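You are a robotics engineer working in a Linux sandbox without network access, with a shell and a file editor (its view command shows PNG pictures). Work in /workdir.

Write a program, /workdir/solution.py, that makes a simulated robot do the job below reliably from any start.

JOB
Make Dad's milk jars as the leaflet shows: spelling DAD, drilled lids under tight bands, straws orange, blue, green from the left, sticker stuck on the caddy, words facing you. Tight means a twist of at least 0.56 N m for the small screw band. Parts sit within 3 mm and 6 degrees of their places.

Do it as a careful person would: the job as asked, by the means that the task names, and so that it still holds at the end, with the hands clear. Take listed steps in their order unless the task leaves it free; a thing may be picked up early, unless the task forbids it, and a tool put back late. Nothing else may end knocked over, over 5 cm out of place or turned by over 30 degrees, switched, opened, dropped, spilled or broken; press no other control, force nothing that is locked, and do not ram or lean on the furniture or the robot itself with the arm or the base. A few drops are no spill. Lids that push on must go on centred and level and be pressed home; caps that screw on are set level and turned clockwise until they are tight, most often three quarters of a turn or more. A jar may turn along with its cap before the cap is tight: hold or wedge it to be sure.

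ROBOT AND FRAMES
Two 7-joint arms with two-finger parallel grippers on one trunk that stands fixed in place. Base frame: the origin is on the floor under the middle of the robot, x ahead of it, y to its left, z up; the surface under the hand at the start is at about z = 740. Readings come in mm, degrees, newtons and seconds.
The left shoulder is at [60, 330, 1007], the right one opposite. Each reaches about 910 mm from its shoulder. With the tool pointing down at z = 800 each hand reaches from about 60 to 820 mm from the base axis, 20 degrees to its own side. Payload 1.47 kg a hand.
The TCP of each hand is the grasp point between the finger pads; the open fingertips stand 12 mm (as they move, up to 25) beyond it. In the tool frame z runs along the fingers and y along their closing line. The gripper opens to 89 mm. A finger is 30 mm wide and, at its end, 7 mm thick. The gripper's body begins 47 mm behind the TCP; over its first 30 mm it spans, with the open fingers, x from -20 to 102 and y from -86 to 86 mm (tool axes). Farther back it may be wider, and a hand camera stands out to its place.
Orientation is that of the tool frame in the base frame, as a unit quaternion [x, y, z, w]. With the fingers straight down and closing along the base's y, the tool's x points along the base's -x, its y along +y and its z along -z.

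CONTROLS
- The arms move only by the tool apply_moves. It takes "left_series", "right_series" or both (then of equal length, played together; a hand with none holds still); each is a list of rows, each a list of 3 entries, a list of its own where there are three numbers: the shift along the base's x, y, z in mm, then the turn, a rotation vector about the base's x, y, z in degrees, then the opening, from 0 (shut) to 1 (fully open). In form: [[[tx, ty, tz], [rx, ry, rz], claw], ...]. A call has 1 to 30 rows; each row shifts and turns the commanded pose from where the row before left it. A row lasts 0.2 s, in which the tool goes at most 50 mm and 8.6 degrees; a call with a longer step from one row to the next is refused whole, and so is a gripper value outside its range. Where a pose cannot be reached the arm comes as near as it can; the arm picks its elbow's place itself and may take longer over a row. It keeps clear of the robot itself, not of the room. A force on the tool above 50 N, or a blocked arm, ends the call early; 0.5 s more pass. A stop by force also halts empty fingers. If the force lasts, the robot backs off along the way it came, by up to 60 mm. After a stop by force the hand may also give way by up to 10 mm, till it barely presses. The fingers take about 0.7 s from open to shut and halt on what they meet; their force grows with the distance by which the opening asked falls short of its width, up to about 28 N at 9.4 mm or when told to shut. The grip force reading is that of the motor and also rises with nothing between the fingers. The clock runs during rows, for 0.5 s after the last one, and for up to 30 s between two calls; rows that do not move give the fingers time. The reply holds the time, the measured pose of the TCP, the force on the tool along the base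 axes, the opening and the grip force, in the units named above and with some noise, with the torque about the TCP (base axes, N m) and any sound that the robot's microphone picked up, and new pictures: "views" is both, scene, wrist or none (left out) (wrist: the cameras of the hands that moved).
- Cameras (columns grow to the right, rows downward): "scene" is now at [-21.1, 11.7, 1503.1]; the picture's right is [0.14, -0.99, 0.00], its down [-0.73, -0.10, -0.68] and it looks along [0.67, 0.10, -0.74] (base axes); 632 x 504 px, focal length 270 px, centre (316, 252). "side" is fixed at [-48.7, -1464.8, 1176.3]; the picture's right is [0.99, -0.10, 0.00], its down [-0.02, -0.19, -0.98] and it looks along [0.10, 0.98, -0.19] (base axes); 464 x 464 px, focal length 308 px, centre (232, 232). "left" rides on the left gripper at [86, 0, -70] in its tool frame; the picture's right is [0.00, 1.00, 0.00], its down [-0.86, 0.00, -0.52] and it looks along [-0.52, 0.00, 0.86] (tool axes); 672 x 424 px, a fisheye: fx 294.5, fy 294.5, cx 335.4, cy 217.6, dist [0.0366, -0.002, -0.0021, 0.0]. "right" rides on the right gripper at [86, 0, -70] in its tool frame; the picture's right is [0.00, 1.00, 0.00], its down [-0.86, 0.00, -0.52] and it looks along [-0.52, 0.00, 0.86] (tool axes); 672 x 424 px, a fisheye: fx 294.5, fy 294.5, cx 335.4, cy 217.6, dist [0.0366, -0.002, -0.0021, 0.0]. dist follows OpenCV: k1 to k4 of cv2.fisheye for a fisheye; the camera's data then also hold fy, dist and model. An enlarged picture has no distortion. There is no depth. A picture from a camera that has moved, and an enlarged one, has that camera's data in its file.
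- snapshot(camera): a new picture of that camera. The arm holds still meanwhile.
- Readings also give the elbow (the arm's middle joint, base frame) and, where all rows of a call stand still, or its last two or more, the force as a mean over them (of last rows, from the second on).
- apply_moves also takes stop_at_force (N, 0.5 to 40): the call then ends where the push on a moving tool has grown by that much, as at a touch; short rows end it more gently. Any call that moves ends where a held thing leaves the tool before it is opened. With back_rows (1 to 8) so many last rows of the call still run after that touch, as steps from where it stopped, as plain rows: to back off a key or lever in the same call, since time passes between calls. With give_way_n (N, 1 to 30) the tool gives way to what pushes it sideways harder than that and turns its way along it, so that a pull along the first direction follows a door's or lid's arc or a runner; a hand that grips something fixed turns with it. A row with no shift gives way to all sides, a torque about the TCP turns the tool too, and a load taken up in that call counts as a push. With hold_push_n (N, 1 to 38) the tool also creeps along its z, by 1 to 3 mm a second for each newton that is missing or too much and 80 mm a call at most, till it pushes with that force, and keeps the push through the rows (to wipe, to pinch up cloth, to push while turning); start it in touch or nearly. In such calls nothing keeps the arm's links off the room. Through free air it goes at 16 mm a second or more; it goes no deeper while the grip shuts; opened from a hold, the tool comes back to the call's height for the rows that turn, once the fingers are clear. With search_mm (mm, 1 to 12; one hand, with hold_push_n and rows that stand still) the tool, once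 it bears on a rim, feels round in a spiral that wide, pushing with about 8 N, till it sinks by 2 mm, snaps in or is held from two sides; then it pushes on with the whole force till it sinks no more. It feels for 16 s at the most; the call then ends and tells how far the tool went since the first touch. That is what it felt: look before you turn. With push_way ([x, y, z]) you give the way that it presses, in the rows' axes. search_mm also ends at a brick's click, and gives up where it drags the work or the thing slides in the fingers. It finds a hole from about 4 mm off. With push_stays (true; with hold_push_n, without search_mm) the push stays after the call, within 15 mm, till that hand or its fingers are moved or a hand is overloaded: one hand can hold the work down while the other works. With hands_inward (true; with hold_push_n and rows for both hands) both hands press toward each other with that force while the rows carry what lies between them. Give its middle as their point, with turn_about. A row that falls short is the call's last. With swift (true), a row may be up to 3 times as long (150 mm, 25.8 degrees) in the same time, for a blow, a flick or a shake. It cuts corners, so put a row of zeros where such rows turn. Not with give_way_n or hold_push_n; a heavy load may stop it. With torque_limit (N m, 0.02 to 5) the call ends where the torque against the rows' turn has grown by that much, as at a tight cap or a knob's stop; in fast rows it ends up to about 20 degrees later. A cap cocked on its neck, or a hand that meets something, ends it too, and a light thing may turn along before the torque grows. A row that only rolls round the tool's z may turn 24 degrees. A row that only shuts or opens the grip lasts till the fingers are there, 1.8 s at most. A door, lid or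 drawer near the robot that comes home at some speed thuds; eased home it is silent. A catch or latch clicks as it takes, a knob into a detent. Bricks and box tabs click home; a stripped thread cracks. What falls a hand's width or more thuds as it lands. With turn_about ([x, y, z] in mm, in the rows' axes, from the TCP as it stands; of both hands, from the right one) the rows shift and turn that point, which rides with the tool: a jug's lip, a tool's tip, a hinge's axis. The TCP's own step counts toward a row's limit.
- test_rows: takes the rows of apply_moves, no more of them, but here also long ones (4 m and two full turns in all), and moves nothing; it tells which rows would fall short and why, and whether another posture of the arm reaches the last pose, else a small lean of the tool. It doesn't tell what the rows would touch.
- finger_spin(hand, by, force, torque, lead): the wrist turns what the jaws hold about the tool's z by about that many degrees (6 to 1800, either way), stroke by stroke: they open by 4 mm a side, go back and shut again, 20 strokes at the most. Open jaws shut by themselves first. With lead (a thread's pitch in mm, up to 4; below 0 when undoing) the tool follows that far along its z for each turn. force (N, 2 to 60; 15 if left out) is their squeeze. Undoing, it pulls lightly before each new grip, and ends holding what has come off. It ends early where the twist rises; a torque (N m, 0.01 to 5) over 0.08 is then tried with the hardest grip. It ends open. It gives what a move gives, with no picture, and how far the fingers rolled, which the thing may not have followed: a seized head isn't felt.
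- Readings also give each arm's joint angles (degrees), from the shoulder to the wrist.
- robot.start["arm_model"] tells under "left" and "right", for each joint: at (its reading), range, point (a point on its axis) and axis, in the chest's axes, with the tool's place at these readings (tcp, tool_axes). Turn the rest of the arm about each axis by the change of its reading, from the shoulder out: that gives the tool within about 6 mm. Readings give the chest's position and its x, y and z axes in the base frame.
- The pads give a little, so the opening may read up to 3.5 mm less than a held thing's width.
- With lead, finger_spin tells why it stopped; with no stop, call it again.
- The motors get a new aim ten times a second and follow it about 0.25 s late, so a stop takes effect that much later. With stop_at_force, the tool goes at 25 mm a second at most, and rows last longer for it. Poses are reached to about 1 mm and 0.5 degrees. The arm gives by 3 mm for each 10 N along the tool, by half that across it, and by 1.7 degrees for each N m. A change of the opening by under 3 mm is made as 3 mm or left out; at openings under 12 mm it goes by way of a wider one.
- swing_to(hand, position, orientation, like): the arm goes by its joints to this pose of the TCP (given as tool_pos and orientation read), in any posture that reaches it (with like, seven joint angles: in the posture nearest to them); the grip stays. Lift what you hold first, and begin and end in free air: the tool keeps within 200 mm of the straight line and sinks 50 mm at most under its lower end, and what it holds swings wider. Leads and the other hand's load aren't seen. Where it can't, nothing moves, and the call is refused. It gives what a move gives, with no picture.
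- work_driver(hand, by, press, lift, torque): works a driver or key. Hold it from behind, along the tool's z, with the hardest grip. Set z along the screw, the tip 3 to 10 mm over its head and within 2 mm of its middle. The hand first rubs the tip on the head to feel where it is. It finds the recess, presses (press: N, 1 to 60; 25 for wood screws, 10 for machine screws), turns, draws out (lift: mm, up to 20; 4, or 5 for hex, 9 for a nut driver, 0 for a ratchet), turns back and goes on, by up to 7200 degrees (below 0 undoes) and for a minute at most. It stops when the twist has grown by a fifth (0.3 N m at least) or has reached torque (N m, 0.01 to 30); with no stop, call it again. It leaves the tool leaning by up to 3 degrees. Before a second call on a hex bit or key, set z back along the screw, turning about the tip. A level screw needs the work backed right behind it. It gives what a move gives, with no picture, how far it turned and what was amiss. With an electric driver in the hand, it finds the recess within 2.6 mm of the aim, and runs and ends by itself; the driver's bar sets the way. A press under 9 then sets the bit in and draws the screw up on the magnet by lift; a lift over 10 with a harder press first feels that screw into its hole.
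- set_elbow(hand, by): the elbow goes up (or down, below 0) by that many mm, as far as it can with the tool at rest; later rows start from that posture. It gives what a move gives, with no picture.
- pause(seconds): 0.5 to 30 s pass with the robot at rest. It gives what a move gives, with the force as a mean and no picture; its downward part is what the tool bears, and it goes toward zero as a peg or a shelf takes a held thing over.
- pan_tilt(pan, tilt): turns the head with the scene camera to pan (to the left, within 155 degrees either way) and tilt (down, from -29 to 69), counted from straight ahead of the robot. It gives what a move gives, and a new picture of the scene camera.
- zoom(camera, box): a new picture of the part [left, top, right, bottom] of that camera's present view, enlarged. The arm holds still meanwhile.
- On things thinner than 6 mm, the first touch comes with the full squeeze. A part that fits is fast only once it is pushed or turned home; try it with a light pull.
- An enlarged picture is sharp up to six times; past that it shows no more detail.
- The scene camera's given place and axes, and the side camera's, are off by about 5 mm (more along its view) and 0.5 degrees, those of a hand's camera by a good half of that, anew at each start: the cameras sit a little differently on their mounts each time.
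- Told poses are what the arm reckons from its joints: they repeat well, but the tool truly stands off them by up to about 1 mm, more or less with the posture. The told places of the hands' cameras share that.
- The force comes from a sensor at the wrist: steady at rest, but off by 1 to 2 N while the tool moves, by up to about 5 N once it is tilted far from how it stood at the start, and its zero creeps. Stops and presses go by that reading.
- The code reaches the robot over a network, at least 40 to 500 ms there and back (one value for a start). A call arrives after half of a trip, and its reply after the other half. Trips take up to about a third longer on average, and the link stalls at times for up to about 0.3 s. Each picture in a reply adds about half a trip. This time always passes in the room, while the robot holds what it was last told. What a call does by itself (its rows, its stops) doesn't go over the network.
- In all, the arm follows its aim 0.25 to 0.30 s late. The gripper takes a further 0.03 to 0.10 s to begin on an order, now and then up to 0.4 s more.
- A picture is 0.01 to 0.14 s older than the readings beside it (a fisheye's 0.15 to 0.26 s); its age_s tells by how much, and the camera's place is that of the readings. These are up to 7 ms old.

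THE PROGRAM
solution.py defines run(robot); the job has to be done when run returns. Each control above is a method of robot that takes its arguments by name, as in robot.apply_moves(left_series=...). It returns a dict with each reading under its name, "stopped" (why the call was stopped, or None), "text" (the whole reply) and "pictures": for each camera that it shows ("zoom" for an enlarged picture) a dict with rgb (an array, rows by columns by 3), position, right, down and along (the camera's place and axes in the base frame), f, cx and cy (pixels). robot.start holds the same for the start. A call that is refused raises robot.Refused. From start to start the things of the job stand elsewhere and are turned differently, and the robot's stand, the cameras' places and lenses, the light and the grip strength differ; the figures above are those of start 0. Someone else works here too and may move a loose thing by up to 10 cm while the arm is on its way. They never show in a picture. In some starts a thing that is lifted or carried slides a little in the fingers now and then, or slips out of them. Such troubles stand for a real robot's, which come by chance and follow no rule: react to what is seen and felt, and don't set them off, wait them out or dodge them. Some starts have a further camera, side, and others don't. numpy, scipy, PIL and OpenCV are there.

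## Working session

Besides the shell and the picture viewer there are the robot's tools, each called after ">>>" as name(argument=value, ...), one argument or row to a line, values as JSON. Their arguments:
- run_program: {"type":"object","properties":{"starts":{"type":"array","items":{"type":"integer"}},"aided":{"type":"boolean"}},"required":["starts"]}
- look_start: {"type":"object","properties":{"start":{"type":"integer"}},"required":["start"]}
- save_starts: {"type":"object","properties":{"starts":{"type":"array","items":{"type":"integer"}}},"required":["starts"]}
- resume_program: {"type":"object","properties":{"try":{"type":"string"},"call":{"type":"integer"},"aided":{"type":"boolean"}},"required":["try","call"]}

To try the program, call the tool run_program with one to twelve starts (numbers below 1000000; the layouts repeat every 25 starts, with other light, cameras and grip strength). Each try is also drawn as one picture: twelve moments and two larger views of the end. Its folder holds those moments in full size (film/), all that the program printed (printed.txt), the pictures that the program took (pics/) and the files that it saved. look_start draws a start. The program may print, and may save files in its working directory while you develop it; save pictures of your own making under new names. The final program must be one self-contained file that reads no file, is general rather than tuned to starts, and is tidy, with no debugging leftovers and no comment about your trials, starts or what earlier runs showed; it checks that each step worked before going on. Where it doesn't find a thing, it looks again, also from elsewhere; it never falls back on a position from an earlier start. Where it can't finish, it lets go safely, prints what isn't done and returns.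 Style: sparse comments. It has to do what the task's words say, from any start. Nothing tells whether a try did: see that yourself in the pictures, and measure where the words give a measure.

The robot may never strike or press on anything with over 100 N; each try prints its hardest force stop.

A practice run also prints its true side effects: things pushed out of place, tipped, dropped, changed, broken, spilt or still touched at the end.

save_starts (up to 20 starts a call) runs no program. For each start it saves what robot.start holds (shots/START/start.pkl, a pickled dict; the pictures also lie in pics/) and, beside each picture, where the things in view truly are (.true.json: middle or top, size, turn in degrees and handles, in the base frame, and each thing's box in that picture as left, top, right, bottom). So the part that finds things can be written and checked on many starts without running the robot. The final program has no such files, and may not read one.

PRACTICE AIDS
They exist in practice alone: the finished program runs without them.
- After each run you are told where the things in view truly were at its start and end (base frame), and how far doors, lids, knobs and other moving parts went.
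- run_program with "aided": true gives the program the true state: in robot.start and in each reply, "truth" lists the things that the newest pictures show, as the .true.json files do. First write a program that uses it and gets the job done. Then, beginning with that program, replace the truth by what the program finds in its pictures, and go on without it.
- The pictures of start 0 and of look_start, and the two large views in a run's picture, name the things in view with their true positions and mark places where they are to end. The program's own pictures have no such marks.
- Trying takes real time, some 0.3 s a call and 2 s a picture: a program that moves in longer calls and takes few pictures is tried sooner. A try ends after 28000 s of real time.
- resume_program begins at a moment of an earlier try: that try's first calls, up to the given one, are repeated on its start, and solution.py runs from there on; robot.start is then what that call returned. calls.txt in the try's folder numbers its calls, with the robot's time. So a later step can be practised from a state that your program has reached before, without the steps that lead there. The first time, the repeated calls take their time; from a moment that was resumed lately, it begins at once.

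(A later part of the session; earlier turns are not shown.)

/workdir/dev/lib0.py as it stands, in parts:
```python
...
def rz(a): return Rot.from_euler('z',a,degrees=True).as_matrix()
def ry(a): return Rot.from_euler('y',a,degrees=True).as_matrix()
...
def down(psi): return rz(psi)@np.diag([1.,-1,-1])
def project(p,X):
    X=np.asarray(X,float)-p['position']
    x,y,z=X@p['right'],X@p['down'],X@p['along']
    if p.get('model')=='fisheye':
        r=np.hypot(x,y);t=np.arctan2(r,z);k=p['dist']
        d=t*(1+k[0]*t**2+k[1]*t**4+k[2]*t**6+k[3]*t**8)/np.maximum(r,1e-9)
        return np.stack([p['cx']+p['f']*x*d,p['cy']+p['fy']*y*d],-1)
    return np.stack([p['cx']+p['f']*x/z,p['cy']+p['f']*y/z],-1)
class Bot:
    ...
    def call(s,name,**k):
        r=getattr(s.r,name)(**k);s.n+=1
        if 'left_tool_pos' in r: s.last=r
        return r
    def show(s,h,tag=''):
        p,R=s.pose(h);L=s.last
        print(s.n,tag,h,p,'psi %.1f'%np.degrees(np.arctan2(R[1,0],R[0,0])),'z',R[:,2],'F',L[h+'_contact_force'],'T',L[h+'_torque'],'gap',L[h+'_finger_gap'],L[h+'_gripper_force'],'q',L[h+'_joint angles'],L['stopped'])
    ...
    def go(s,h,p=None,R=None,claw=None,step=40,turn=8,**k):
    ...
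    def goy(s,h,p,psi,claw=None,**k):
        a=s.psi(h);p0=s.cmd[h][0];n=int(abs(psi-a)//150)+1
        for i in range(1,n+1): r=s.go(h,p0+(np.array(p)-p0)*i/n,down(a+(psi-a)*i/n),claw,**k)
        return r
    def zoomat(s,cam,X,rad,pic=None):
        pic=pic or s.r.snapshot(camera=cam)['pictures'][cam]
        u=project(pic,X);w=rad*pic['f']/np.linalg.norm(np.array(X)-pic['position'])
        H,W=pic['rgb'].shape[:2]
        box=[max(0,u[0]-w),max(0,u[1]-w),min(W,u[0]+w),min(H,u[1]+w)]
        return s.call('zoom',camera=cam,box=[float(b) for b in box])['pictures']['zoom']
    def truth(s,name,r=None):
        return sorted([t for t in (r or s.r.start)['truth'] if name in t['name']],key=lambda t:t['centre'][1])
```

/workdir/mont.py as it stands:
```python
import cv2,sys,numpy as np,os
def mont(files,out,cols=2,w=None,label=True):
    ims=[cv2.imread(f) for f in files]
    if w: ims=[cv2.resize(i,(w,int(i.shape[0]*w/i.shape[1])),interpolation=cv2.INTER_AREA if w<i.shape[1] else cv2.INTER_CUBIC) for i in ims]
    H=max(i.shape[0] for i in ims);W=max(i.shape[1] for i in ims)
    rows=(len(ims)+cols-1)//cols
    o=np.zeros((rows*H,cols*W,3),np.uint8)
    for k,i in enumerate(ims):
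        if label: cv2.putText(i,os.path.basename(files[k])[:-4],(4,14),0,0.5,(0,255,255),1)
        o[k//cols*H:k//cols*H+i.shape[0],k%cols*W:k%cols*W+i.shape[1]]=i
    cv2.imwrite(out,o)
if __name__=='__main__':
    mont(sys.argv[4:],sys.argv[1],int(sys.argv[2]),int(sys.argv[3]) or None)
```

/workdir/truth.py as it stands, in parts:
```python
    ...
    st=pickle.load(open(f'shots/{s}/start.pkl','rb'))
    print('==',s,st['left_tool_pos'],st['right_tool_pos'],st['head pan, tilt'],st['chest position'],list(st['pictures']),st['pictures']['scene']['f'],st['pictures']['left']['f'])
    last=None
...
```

>>> run_program(
  starts=[0],
  aided=true,
)

```text
start 0: the program ran to its end; ended at 69 s after 48 calls; force stops 0; side effects: none; picture: runs/006_start0/film.png
truly, at the start (base frame, mm): oak jar caddy middle [604.0, 34.0, 757.0], turned -88.0 degrees; small mason jar middle [590.0, 322.0, 793.0], turned -89.0 degrees; small drilled lid middle [659.0, -177.0, 759.0], turned -90.0 degrees; striped straw middle [756.0, 306.0, 825.0], turned -89.0 degrees; small mason jar middle [607.0, 229.0, 793.0], turned -89.0 degrees; small drilled lid middle [658.0, -269.0, 759.0], turned -90.0 degrees; striped straw middle [753.0, 426.0, 825.0], turned -89.0 degrees; small mason jar middle [551.0, 434.0, 793.0], turned 120.0 degrees; small drilled lid middle [658.0, -361.0, 759.0], turned -90.0 degrees; striped straw middle [754.0, 366.0, 825.0], turned -89.0 degrees; speech bubble sticker middle [568.0, -252.0, 786.0], turned -90.0 degrees; small screw band middle [746.0, -177.0, 753.0], turned -90.0 degrees; small screw band middle [745.0, -361.0, 753.0], turned -90.0 degrees; small screw band middle [745.0, -269.0, 753.0], turned -90.0 degrees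; jar tray middle [650.0, 323.0, 760.0], turned -89.0 degrees
truly, at the end (base frame, mm): oak jar caddy middle [604.0, 34.0, 757.0], turned -88.0 degrees; small mason jar middle [590.0, 322.0, 793.0], turned -89.0 degrees; small drilled lid middle [659.0, -177.0, 759.0], turned -90.0 degrees; striped straw middle [756.0, 306.0, 825.0], turned -89.0 degrees; small mason jar middle [607.0, 229.0, 793.0], turned -89.0 degrees; small drilled lid middle [658.0, -269.0, 759.0], turned -90.0 degrees; striped straw middle [753.0, 426.0, 825.0], turned -89.0 degrees; small mason jar middle [551.0, 434.0, 793.0], turned 120.0 degrees; small drilled lid middle [658.0, -361.0, 759.0], turned -90.0 degrees; striped straw middle [754.0, 366.0, 825.0], turned -89.0 degrees; speech bubble sticker middle [568.0, -252.0, 786.0], turned -90.0 degrees; small screw band middle [746.0, -177.0, 753.0], turned -90.0 degrees; small screw band middle [745.0, -361.0, 753.0], turned -90.0 degrees; small screw band middle [745.0, -269.0, 753.0], turned -90.0 degrees; lid tray middle [653.0, -272.0, 763.0], turned -90.0 degrees; napkin middle [942.0, -324.0, 762.0], its own corners [[914.0, -223.0, 741.0], [955.0, -347.0, 741.0], [961.0, -428.0, 741.0], [885.0, -259.0, 741.0]], 24% lying open
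9.9 z [-0.  0. -1.] F [-0.4, -0.2, -0.1] T [0.0, -0.06, 0.0] gap 88.8 0.1 q [1.4, -24.2, -16.9, 125.7, -7.2, 77.9, -72.5] None
2  right [ 499.9 -251.6 1000.6] psi -89.8 z [ 0. -0. -1.] F [-0.2, -0.2, -0.2] T [0.03, -0.04, 0.0] gap 88.8 0.1 q [-27.8, -7.0, 36.2, 117.6, 4.3, 68.0, 96.5] None
4  right [ 567.8 -251.9  860.1] psi -90.2 z [ 0. -0. -1.] F [0.0, 0.2, -0.3] T [-0.02, -0.01, 0.0] gap 88.8 0.0 q [-25.4, 19.0, 36.5, 115.6, -14.8, 49.6, 109.4] None
7  right [ 568.  -251.7  860.2] psi -0.2 z [ 0.  0. -1.] F [-0.4, 0.1, -0.1] T [-0.02, -0.05, 0.01] gap 88.8 0.1 q [-38.0, 23.6, 50.6, 114.9, -23.1, 51.8, 25.1] None
10  right [ 567.9 -252.3  859.8] psi 89.8 z [ 0.  0. -1.] F [-0.3, 0.2, 0.0] T [-0.03, -0.05, 0.0] gap 88.8 0.0 q [-50.6, 34.2, 66.8, 113.7, -37.5, 57.5, -55.4] None
13  right [ 567.5 -252.1  950.1] psi 89.8 z [-0.  0. -1.] F [-0.1, 0.0, -0.3] T [0.0, -0.02, 0.0] gap 88.8 0.1 q [-56.7, 28.3, 76.4, 107.1, -29.5, 68.7, -60.2] None
17  right [ 567.6 -251.8  950.6] psi -90.2 z [ 0.  0. -1.] F [0.1, -0.1, -0.1] T [0.02, 0.02, 0.0] gap 88.8 0.0 q [-34.3, 12.9, 46.6, 108.3, -10.5, 63.1, 106.4] None
20  right [603.7  33.4 900.8] psi 45.0 z [ 0.  0. -1.] F [0.0, 0.0, 0.1] T [0.01, 0.0, 0.01] gap 88.8 0.0 q [2.2, 53.3, 55.8, 68.1, -42.4, 78.6, 8.6] None
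23  right [603.8  33.5 861.7] psi 134.8 z [-0. -0. -1.] F [-0.1, -0.1, -0.3] T [0.03, 0.0, 0.0] gap 88.8 0.0 q [-2.1, 61.8, 65.6, 70.0, -54.6, 79.7, -76.4] None
27  right [603.8  33.7 861.6] psi -45.0 z [-0.  0. -1.] F [0.1, -0.1, 0.1] T [0.01, 0.02, 0.0] gap 88.8 0.0 q [7.7, 49.8, 41.6, 72.2, -32.6, 69.6, 95.0] None
30  right [ 738.6 -110.7  901.4] psi 89.7 z [ 0.5   0.   -0.87] F [-1.0, 0.7, -0.3] T [-0.08, -0.15, -0.06] gap 88.8 0.2 q [-19.8, 49.1, 55.6, 86.7, -69.8, 48.0, -31.0] None
[[ 0.  0.  1.]
 [ 1. -0.  0.]
 [ 0.  1. -0.]]
every row is in reach
34  right [ 598.3 -350.2  951.7] psi 180.0 z [ 1. -0.  0.] F [-1.8, 1.5, 1.9] T [-0.01, 0.28, -0.23] gap 88.8 0.0 q [31.7, 43.3, -39.1, 144.2, 0.8, -90.0, 25.6] None
36  right [ 599.  -350.4  951.5] psi -90.1 z [ 1. -0. -0.] F [-2.1, 1.5, 2.1] T [-0.01, 0.33, -0.23] gap 88.8 0.0 q [8.6, 35.9, -13.4, 144.2, -2.1, -89.6, 98.0] None
39  right [ 599.  -350.4  951.6] psi -90.1 z [ 1. -0.  0.] F [-2.0, 1.5, 2.0] T [-0.01, 0.31, -0.23] gap 13.5 0.2 q [8.7, 35.9, -13.5, 144.2, -2.1, -89.6, 97.8] None
42  right [ 599.  -350.4  951.6] psi -90.1 z [ 1. -0.  0.] F [-1.9, 1.4, 2.1] T [-0.01, 0.32, -0.22] gap 0.0 22.9 q [8.7, 35.9, -13.5, 144.2, -2.1, -89.6, 97.8] None
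```

```bash
cd /workdir; ls runs/006_start0/pics/*zoom.png | xargs -n1 basename | tr '\n' ' '; python3 mont.py pics/a.png 3 600 $(ls runs/006_start0/pics/*_zoom.png | tail -6)
```

```text
006_zoom.png 010_zoom.png 014_zoom.png 017_zoom.png 022_zoom.png 026_zoom.png 030_zoom.png 035_zoom.png 039_zoom.png 046_zoom.png 050_zoom.png 055_zoom.png 059_zoom.png 
```

View /workdir/pics/a.png

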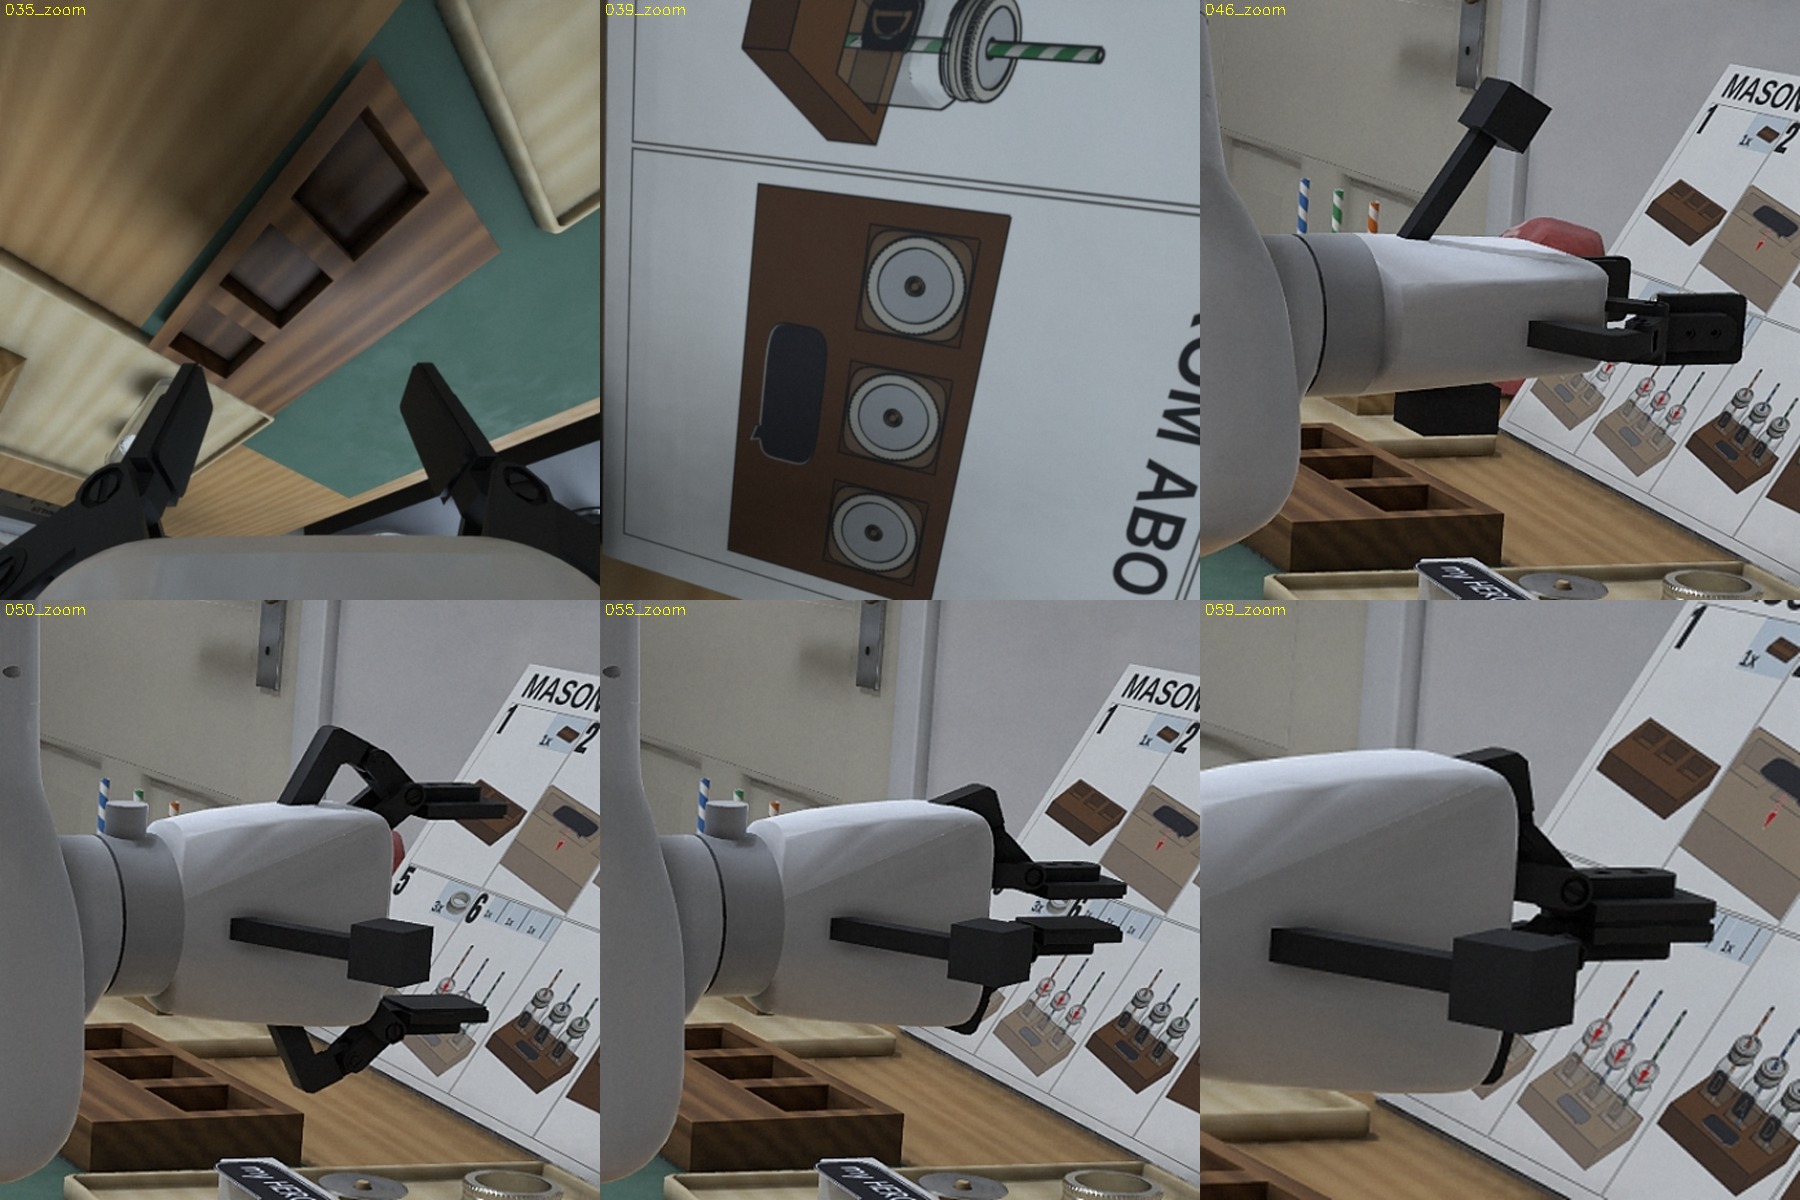

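```bash
cd /workdir; cat > dev/vz.py <<'E'
import sys;sys.path.insert(0,'/workdir/dev')
from lib0 import *
def load(f):
    f=f.replace('.png','');p={k:(np.array(v) if isinstance(v,list) else v) for k,v in json.load(open(f+'.json')).items()}
    p['rgb']=cv2.imread(f+'.png')[...,::-1].copy();return p
def plane(p,o,a,b,ra,rb,s=3,grid=10):
    A,B=np.meshgrid(np.arange(ra[0],ra[1],1/s),np.arange(rb[0],rb[1],1/s))
    u=project(p,np.array(o)+A[...,None]*np.array(a)+B[...,None]*np.array(b)).astype(np.float32)
    im=cv2.remap(p['rgb'],u[...,0],u[...,1],cv2.INTER_CUBIC)[...,::-1].copy()
    if grid:
        ov=im.copy()
        for t in range(int(np.ceil(ra[0]/grid))*grid,int(ra[1]),grid):
            x=int(round((t-ra[0])*s));cv2.line(ov,(x,0),(x,9999),(0,255,255),1)
            if t%(2*grid)==0: cv2.putText(im,str(t),(x+1,10),0,.35,(0,0,255));cv2.putText(ov,str(t),(x+1,10),0,.35,(0,0,255))
        for t in range(int(np.ceil(rb[0]/grid))*grid,int(rb[1]),grid):
            y=int(round((t-rb[0])*s));cv2.line(ov,(0,y),(9999,y),(0,255,255),1)
            if t%(2*grid)==0: cv2.putText(im,str(t),(0,y-1),0,.35,(0,0,255));cv2.putText(ov,str(t),(0,y-1),0,.35,(0,0,255))
        im=cv2.addWeighted(im,.75,ov,.25,0)
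    return im
def gam(im,g=.6): return (255*(im/255.)**g).astype(np.uint8)
def tile(ims,out,cols=2):
    H=max(i.shape[0] for i in ims);W=max(i.shape[1] for i in ims);rows=(len(ims)+cols-1)//cols
    o=np.zeros((rows*H,cols*W,3),np.uint8)
    for k,i in enumerate(ims): o[k//cols*H:k//cols*H+i.shape[0],k%cols*W:k%cols*W+i.shape[1]]=i if i.ndim==3 else i[...,None]
    cv2.imwrite(out,o)
E
cat > dev/t.py <<'E'
from vz import *
from scipy.optimize import least_squares
d='/workdir/runs/006_start0/pics/'
ims=[gam(plane(load(d+n+'_zoom'),[599,-350.4,951.5],[1,0,0],[0,0,-1],(-190,50),(-100,100),3.5)) for n in('050','055')]
im=cv2.imread(d+'039_zoom.png');k=672/600
# corners of the caddy, and a pocket corner, in the leaflet's top view
src=np.array([[758-600,184],[1011-600,214],[728-600,550]])*k
g=cv2.cvtColor(im,cv2.COLOR_BGR2GRAY);m=(cv2.GaussianBlur(im[...,0],(0,0),1)<70).astype(np.uint8)
n,l,st,_=cv2.connectedComponentsWithStats(m);m=(l==l[int(250*k),int(180*k)]).astype(np.uint8)
c=max(cv2.findContours(m,0,1)[0],key=len)[:,0].astype(float)
ap=np.array([[158,184],[411,214],[333,600],[128,550]])*k
L=[]
for i in range(4):
    a,b=ap[i],ap[(i+1)%4]
    if i==2: a=np.array([290,592])*k
    t=(c-a)@(b-a)/((b-a)@(b-a));e=np.abs(np.cross(np.r_[b-a,0],np.c_[c-a,0*t])[:,2])/np.linalg.norm(b-a)
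    q=c[(t>.05)&(t<.95)&(e<6)];vx,vy,x,y=cv2.fitLine(q.astype(np.float32),cv2.DIST_HUBER,0,.01,.01).ravel()
    L.append(np.cross([x,y,1],[x+vx,y+vy,1]))
C=np.array([np.cross(L[i-1],L[i]) for i in range(4)]);C=C[:,:2]/C[:,2:]
print(C)
s=3.5;dst=(np.array([[-115,66],[-115,-66],[115,-66],[115,66]])+[120,75])*s
H=cv2.getPerspectiveTransform(C.astype(np.float32),dst.astype(np.float32))
w=cv2.warpPerspective(im,H,(int(240*s),int(150*s)),flags=cv2.INTER_CUBIC)
cv2.imwrite('/workdir/pics/leaf.png',w)
dark=((w[...,0].astype(int)-w[...,2])>-5)&(w[...,1]<70);dark[:int(80*s)]=0;dark[int(139*s):]=0;dark[:,:100]=0;dark[:,-100:]=0
ys,xs=np.nonzero(cv2.morphologyEx(dark.astype(np.uint8),cv2.MORPH_OPEN,np.ones((3,3))));print(xs.min()/s-120,xs.max()/s-120,ys.min()/s-75,ys.max()/s-75,ys[abs(xs-420)<10].max()/s-75,xs.mean()/s-120,ys.mean()/s-75)
w=gam(w)
for t in range(-120,121,10): cv2.line(w,(int((t+120)*s),0),(int((t+120)*s),8 if t else 999),(0,255,255));cv2.line(w,(0,int((t+75)*s)),(8 if t else 999,int((t+75)*s)),(0,255,255))
ims.append(w)
ims.append(gam(plane(load(d+'010_zoom'),[568,-252,786],[0,-1,0],[-1,0,0],(-60,60),(-35,35),7,5),.8))
tile(ims,'/workdir/pics/a.png')
E
cd dev; python3 t.py
```

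```text
[[177.74 205.81]
 [459.56 241.73]
 [367.72 682.12]
 [142.25 615.45]]
-42.0 42.571428571428584 15.857142857142861 56.71428571428572 51.57142857142857 0.8880360420490518 34.096970274844466
```

View /workdir/pics/a.png

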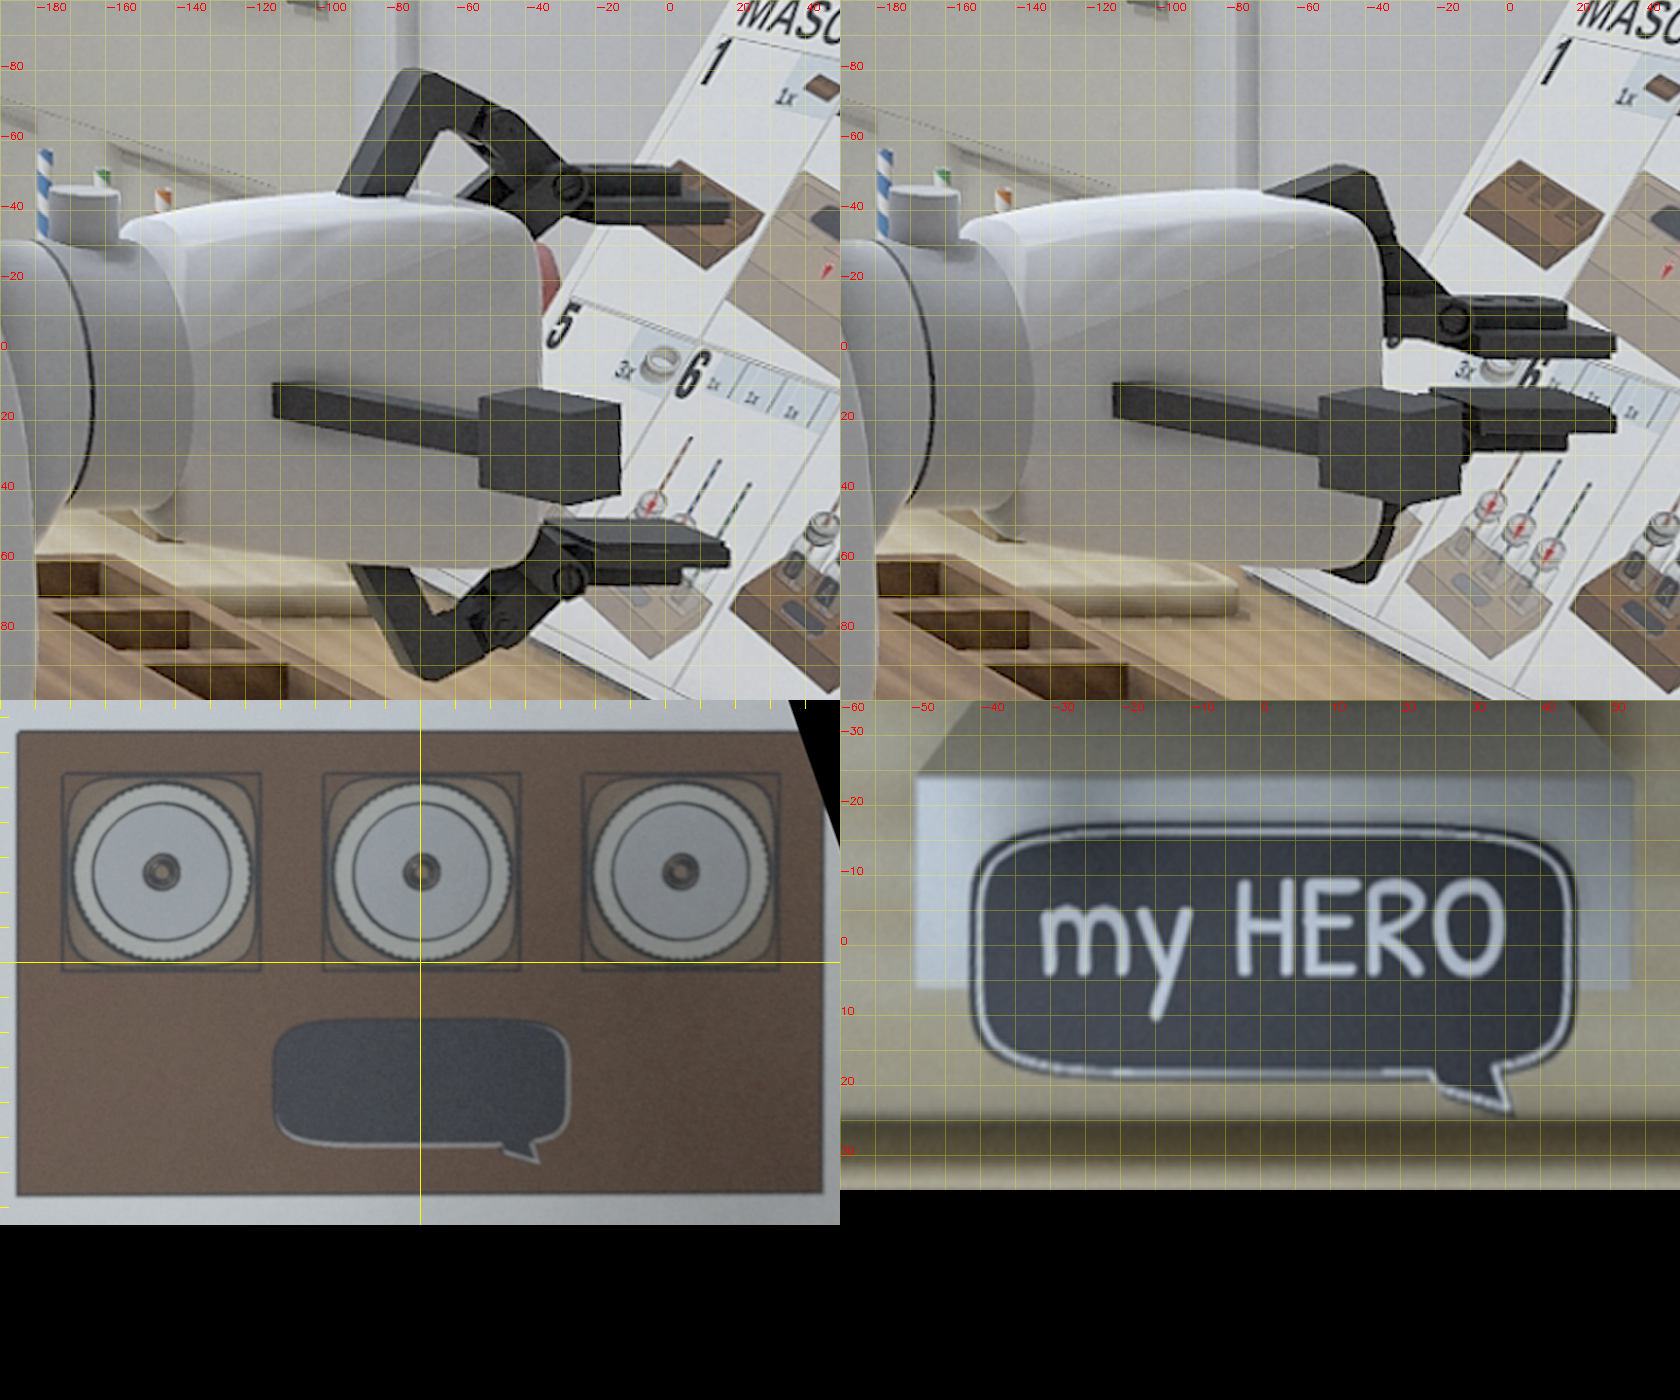

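```bash
cd /workdir; cat >> dev/lib0.py <<'E'
def ext(gap): return 12+np.sqrt(55**2-(35.465-(88.8-gap)/2)**2)-42.04
def cl(gap): return float(np.clip(gap/88.8,0,1))
def side(th,yaw=0,sgn=1):
    return rz(yaw)@ry(-(90-th))@down(90*sgn)
def tr(b,name):
    r=b.r.snapshot(camera='scene')
    print('   TRUTH',[(t['centre'],t['yaw'],t['tilt'],t['foot_top_z'],{k:v for k,v in t.items() if k not in('name','centre','yaw','tilt','foot_top_z','size')}) for t in b.truth(name,r)])
    return b.truth(name,r)
E
cat > dev/e3.py <<'E'
def run(robot):
    b=Bot(robot);h='right'
    b.goy('left',[400,450,1050],-60)
    c=b.truth('caddy')[0];C=np.array(c['centre']);a=c['yaw']
    g=C+rz(a)@[0,-34,0];g[2]=778
    b.goy(h,g+[0,0,100],a+180,cl(82));b.go(h,g,step=20);b.show(h)
    b.go(h,claw=0);b.show(h)
    b.go(h,g+[0,0,20],step=5);b.call('pause',seconds=.5);b.show(h,'lifted');tr(b,'caddy')
    b.goy(h,[440-34,20,798],90,step=20);b.show(h);tr(b,'caddy')
    b.go(h,[440-34,20,770],step=5,stop_at_force=5);b.show(h)
    b.go(h,claw=cl(82));b.go(h,[406,20,900]);tr(b,'caddy')
    s=b.truth('sticker')[0];S=np.array([568,-252,786.3]);th=25
    R=side(th)
    b.go(h,[480,-252,900],claw=cl(30));b.go(h,R=R);b.show(h)
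    tip=S+[18,0,0]-R[:,2]*27
    tip=np.array([557.,-252,786+4])
    p=tip-R[:,2]*24.5
    b.go(h,p+[-40,0,0]);b.go(h,p,step=5,stop_at_force=5);b.show(h)
    sc=robot.snapshot(camera='side')['pictures']['side']
    b.zoomat('side',S,60,sc)
    for k in range(1,5):
        b.go(h,p+[0,0,k*2],claw=cl(30-k*7.5));b.go(h);b.show(h);b.zoomat('side',S,60,sc)
    tr(b,'sticker')
    b.go(h,p+[0,0,40],step=5);b.show(h);b.zoomat('side',S+[0,0,30],60,sc);tr(b,'sticker')
E
cat dev/lib0.py dev/e3.py > solution.py
```

```text
(no output)
```

>>> run_program(
  starts=[0],
  aided=true,
)

```text
start 0: the program ran to its end; ended at 46 s after 36 calls; force stops 0; side effects: sip sticker is still touched; picture: runs/007_start0/film.png
truly, at the start (base frame, mm): oak jar caddy middle [604.0, 34.0, 757.0], turned -88.0 degrees; small mason jar middle [590.0, 322.0, 793.0], turned -89.0 degrees; small drilled lid middle [659.0, -177.0, 759.0], turned -90.0 degrees; striped straw middle [756.0, 306.0, 825.0], turned -89.0 degrees; small mason jar middle [607.0, 229.0, 793.0], turned -89.0 degrees; small drilled lid middle [658.0, -269.0, 759.0], turned -90.0 degrees; striped straw middle [753.0, 426.0, 825.0], turned -89.0 degrees; small mason jar middle [551.0, 434.0, 793.0], turned 120.0 degrees; small drilled lid middle [658.0, -361.0, 759.0], turned -90.0 degrees; striped straw middle [754.0, 366.0, 825.0], turned -89.0 degrees; speech bubble sticker middle [568.0, -252.0, 786.0], turned -90.0 degrees; small screw band middle [746.0, -177.0, 753.0], turned -90.0 degrees; small screw band middle [745.0, -361.0, 753.0], turned -90.0 degrees; small screw band middle [745.0, -269.0, 753.0], turned -90.0 degrees; jar tray middle [650.0, 323.0, 760.0], turned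 -89.0 degrees
truly, at the end (base frame, mm): oak jar caddy middle [440.0, 21.0, 757.0], turned -90.0 degrees; small mason jar middle [590.0, 322.0, 793.0], turned -89.0 degrees; small drilled lid middle [655.0, -177.0, 785.0], turned -90.0 degrees; striped straw middle [756.0, 306.0, 825.0], turned -89.0 degrees; small mason jar middle [607.0, 229.0, 793.0], turned -89.0 degrees; small drilled lid middle [654.0, -269.0, 785.0], turned -90.0 degrees; striped straw middle [753.0, 426.0, 825.0], turned -89.0 degrees; small mason jar middle [551.0, 434.0, 793.0], turned 120.0 degrees; small drilled lid middle [654.0, -361.0, 785.0], turned -90.0 degrees; striped straw middle [754.0, 366.0, 825.0], turned -89.0 degrees; speech bubble sticker middle [571.0, -252.0, 828.0], turned -90.0 degrees; small screw band middle [740.0, -178.0, 762.0], turned -90.0 degrees; small screw band middle [739.0, -362.0, 762.0], turned -90.0 degrees; small screw band middle [739.0, -270.0, 762.0], turned -90.0 degrees; lid tray middle [650.0, -272.0, 789.0], turned -90.0 degrees; oak breakfast board middle [615.0, -310.0, 450.0], turned -90.0 degrees
.3  32.6 777.9] psi 91.7 z [ 0.   -0.01 -1.  ] F [-0.1, -0.1, -0.2] T [0.03, -0.02, 0.0] gap 82.0 0.0 q [5.9, 51.3, 40.4, 85.5, -37.4, 57.2, -35.4] None
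5  right [569.   31.8 777.5] psi 91.8 z [ 0.  0. -1.] F [0.6, 0.0, -0.3] T [-0.03, 0.21, -0.18] gap 64.0 28.2 q [5.5, 51.2, 40.6, 85.9, -37.2, 56.8, -35.7] None
7 lifted right [569.3  31.7 797.1] psi 91.8 z [-0.  0. -1.] F [-0.1, 0.0, -5.6] T [-0.01, 0.12, 0.0] gap 64.0 27.9 q [5.1, 49.6, 41.4, 85.3, -35.8, 59.0, -36.4] None
   TRUTH [([604.0, 34.0, 777.0], -88.0, 0, [759.0, 794.0], {})]
8  right [405.4  19.  797.5] psi 89.8 z [ 0.  0. -1.] F [0.5, 0.4, -5.4] T [-0.06, 0.19, 0.01] gap 64.0 27.4 q [-2.1, 28.1, 49.0, 122.0, -31.2, 43.0, -22.7] None
   TRUTH [([439.0, 21.0, 777.0], -90.0, 0, [760.0, 794.0], {})]
9  right [405.1  19.6 777.3] psi 90.2 z [ 0.  0. -1.] F [0.0, 0.5, -5.4] T [-0.06, 0.15, 0.0] gap 64.0 28.2 q [-1.1, 31.4, 47.6, 121.9, -35.3, 41.4, -20.1] stopped in row 6 (right hand): the force on the tool changed by as much as was asked; the commanded pose now lies on the row's line, as far along as the tool got
   TRUTH [([440.0, 21.0, 757.0], -90.0, 0, [740.0, 774.0], {})]
13  right [ 479.6 -252.   900.6] psi 89.6 z [ 0.9  -0.01 -0.43] F [-2.1, 1.1, 1.1] T [-0.06, 0.01, -0.14] gap 30.5 0.1 q [-14.3, 17.0, 41.0, 168.0, 29.8, -70.8, -100.2] None
15  right [ 534.5 -251.5  800.2] psi 89.7 z [ 0.9  -0.   -0.43] F [-1.9, 1.2, 0.6] T [-0.08, -0.03, -0.17] gap 30.5 0.1 q [-6.8, 46.9, 25.3, 149.8, 17.8, -82.6, -104.6] None
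18  right [ 534.2 -251.7  802.5] psi 89.7 z [ 0.9  -0.   -0.43] F [-1.7, 1.2, 0.8] T [-0.08, 0.01, -0.16] gap 22.5 0.1 q [-6.9, 46.3, 25.4, 150.1, 18.0, -82.3, -104.5] None
21  right [ 534.3 -251.9  803.9] psi 89.7 z [ 0.9  -0.   -0.43] F [-1.8, 1.3, -2.0] T [-0.04, 0.03, -0.18] gap 15.5 0.4 q [-7.0, 45.8, 25.6, 150.3, 18.1, -82.0, -104.5] None
24  right [ 534.6 -251.9  805.9] psi 89.7 z [ 0.9  -0.   -0.43] F [-1.4, 1.4, -2.0] T [-0.05, 0.04, -0.2] gap 8.0 1.4 q [-7.1, 45.2, 25.7, 150.6, 18.2, -81.5, -104.4] None
27  right [ 534.7 -251.7  807.7] psi 89.6 z [ 0.91 -0.   -0.42] F [-1.5, 1.2, -1.7] T [-0.05, -0.02, -0.21] gap 1.5 23.9 q [-7.1, 45.4, 25.6, 150.5, 18.0, -82.1, -104.2] None
   TRUTH [([571.0, -252.0, 798.0], -90.0, 3, [796.0, 799.0], {})]
29  right [ 534.6 -252.   840.8] psi 89.7 z [ 0.91 -0.   -0.42] F [-1.4, 1.4, -1.6] T [-0.1, 0.05, -0.17] gap 1.2 24.0 q [-9.3, 37.1, 29.1, 154.0, 20.7, -77.4, -104.5] None
   TRUTH [([571.0, -252.0, 828.0], -90.0, 11, [824.0, 832.0], {})]
```

```bash
cd /workdir; python3 mont.py pics/a.png 3 600 $(ls runs/007_start0/pics/*_zoom.png)
```

```text
(no output)
```

View /workdir/pics/a.png

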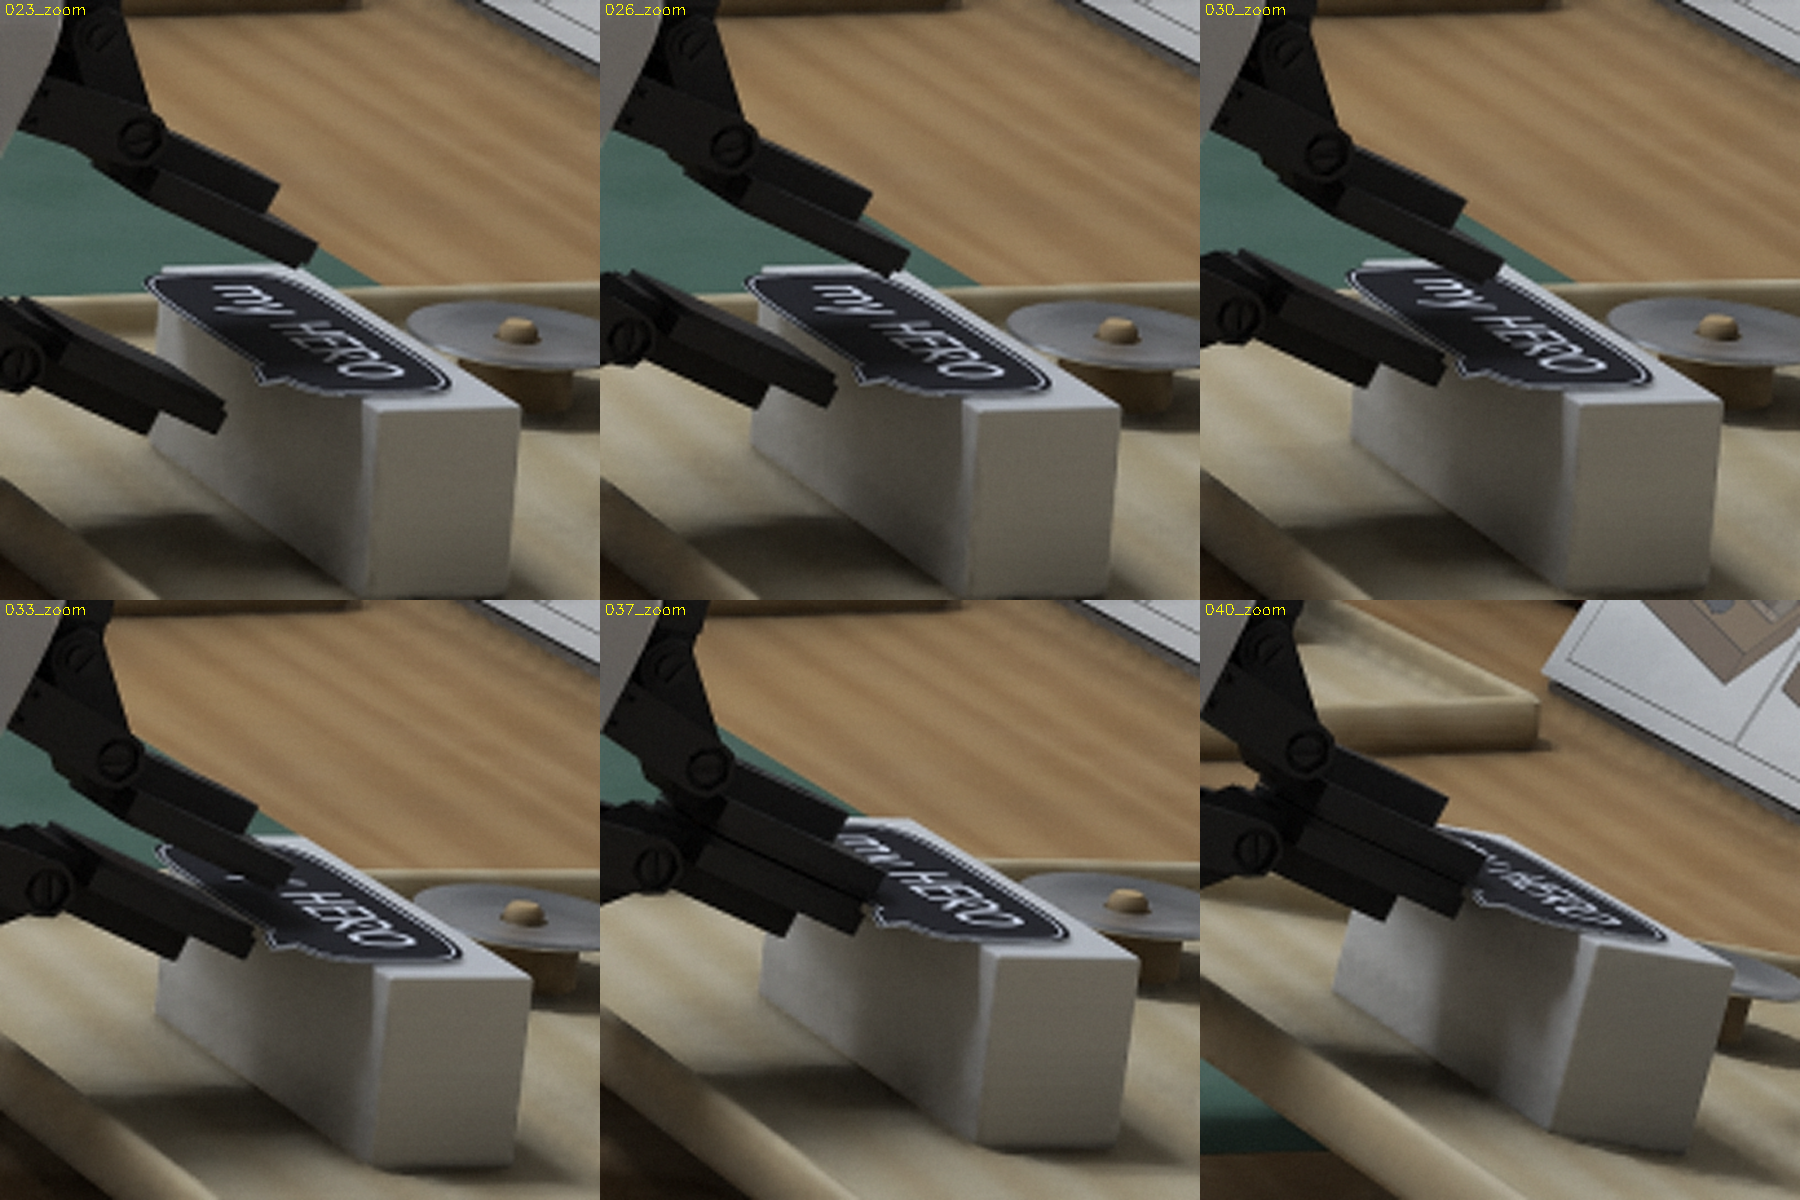

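```bash
cd /workdir; cat runs/007_start0/calls.txt | head -20; cat > dev/e3.py <<'E'
def lean(az,t,psi=0): return rz(az)@ry(-t)@down(psi)
def run(robot):
    b=Bot(robot);h='right'
    S=np.array([568,-252,786.3]);th=25
    R=side(th,0,-1)
    b.goy(h,[480,-252,900],-90,claw=cl(30));b.go(h,R=R);b.show(h)
    RL=lean(-65,35);tip=np.array([575,-180,746.]);pl=tip-RL[:,2]*24.3
    b.go('left',[450,100,950],claw=0);b.go('left',pl+[0,0,80],RL);b.go('left',pl+[0,0,14]);b.show('left')
    b.go('left',pl-[0,0,5],stop_at_force=4);b.show('left')
    r=b.go('left',hold_push_n=20,push_way=[0,0,-1],push_stays=True,views='wrist');b.show('left');print(r['text'][-500:])
    tip=np.array([557.,-252,786+4])
    p=tip-R[:,2]*24.5
    b.go(h,p+[-40,0,0]);b.go(h,p,step=5,stop_at_force=5);b.show(h)
    sc=robot.snapshot(camera='side')['pictures']['side']
    for k in range(1,16):
        r=b.go(h,p+[0,0,k*1.5],claw=cl(max(0,30-k*5)));b.show(h);print('    L',r['left_contact_force'],r['text'][r['text'].find('head pan'):][27:])
        if k in(4,6,9,15): b.zoomat('side',S,60,sc);tr(b,'sticker')
    b.go(h,p+[0,0,40],step=5);b.show(h);b.zoomat('side',S+[0,0,30],60,sc);tr(b,'sticker');b.zoomat('left',S+[0,0,30],60)
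E
cat dev/lib0.py dev/e3.py > solution.py
```

```text
1 3.8 s apply_moves
2 7.9 s apply_moves
3 11.9 s apply_moves
4 13.6 s apply_moves
5 15.2 s apply_moves
6 16.6 s apply_moves
7 17.7 s pause
8 17.9 s snapshot
9 20.4 s apply_moves
10 20.6 s snapshot
11 22.5 s apply_moves
12 23.6 s apply_moves
13 25.0 s apply_moves
14 25.1 s snapshot
15 27.5 s apply_moves
16 29.9 s apply_moves
17 31.2 s apply_moves
18 33.4 s apply_moves
19 33.5 s snapshot
20 33.7 s zoom
```

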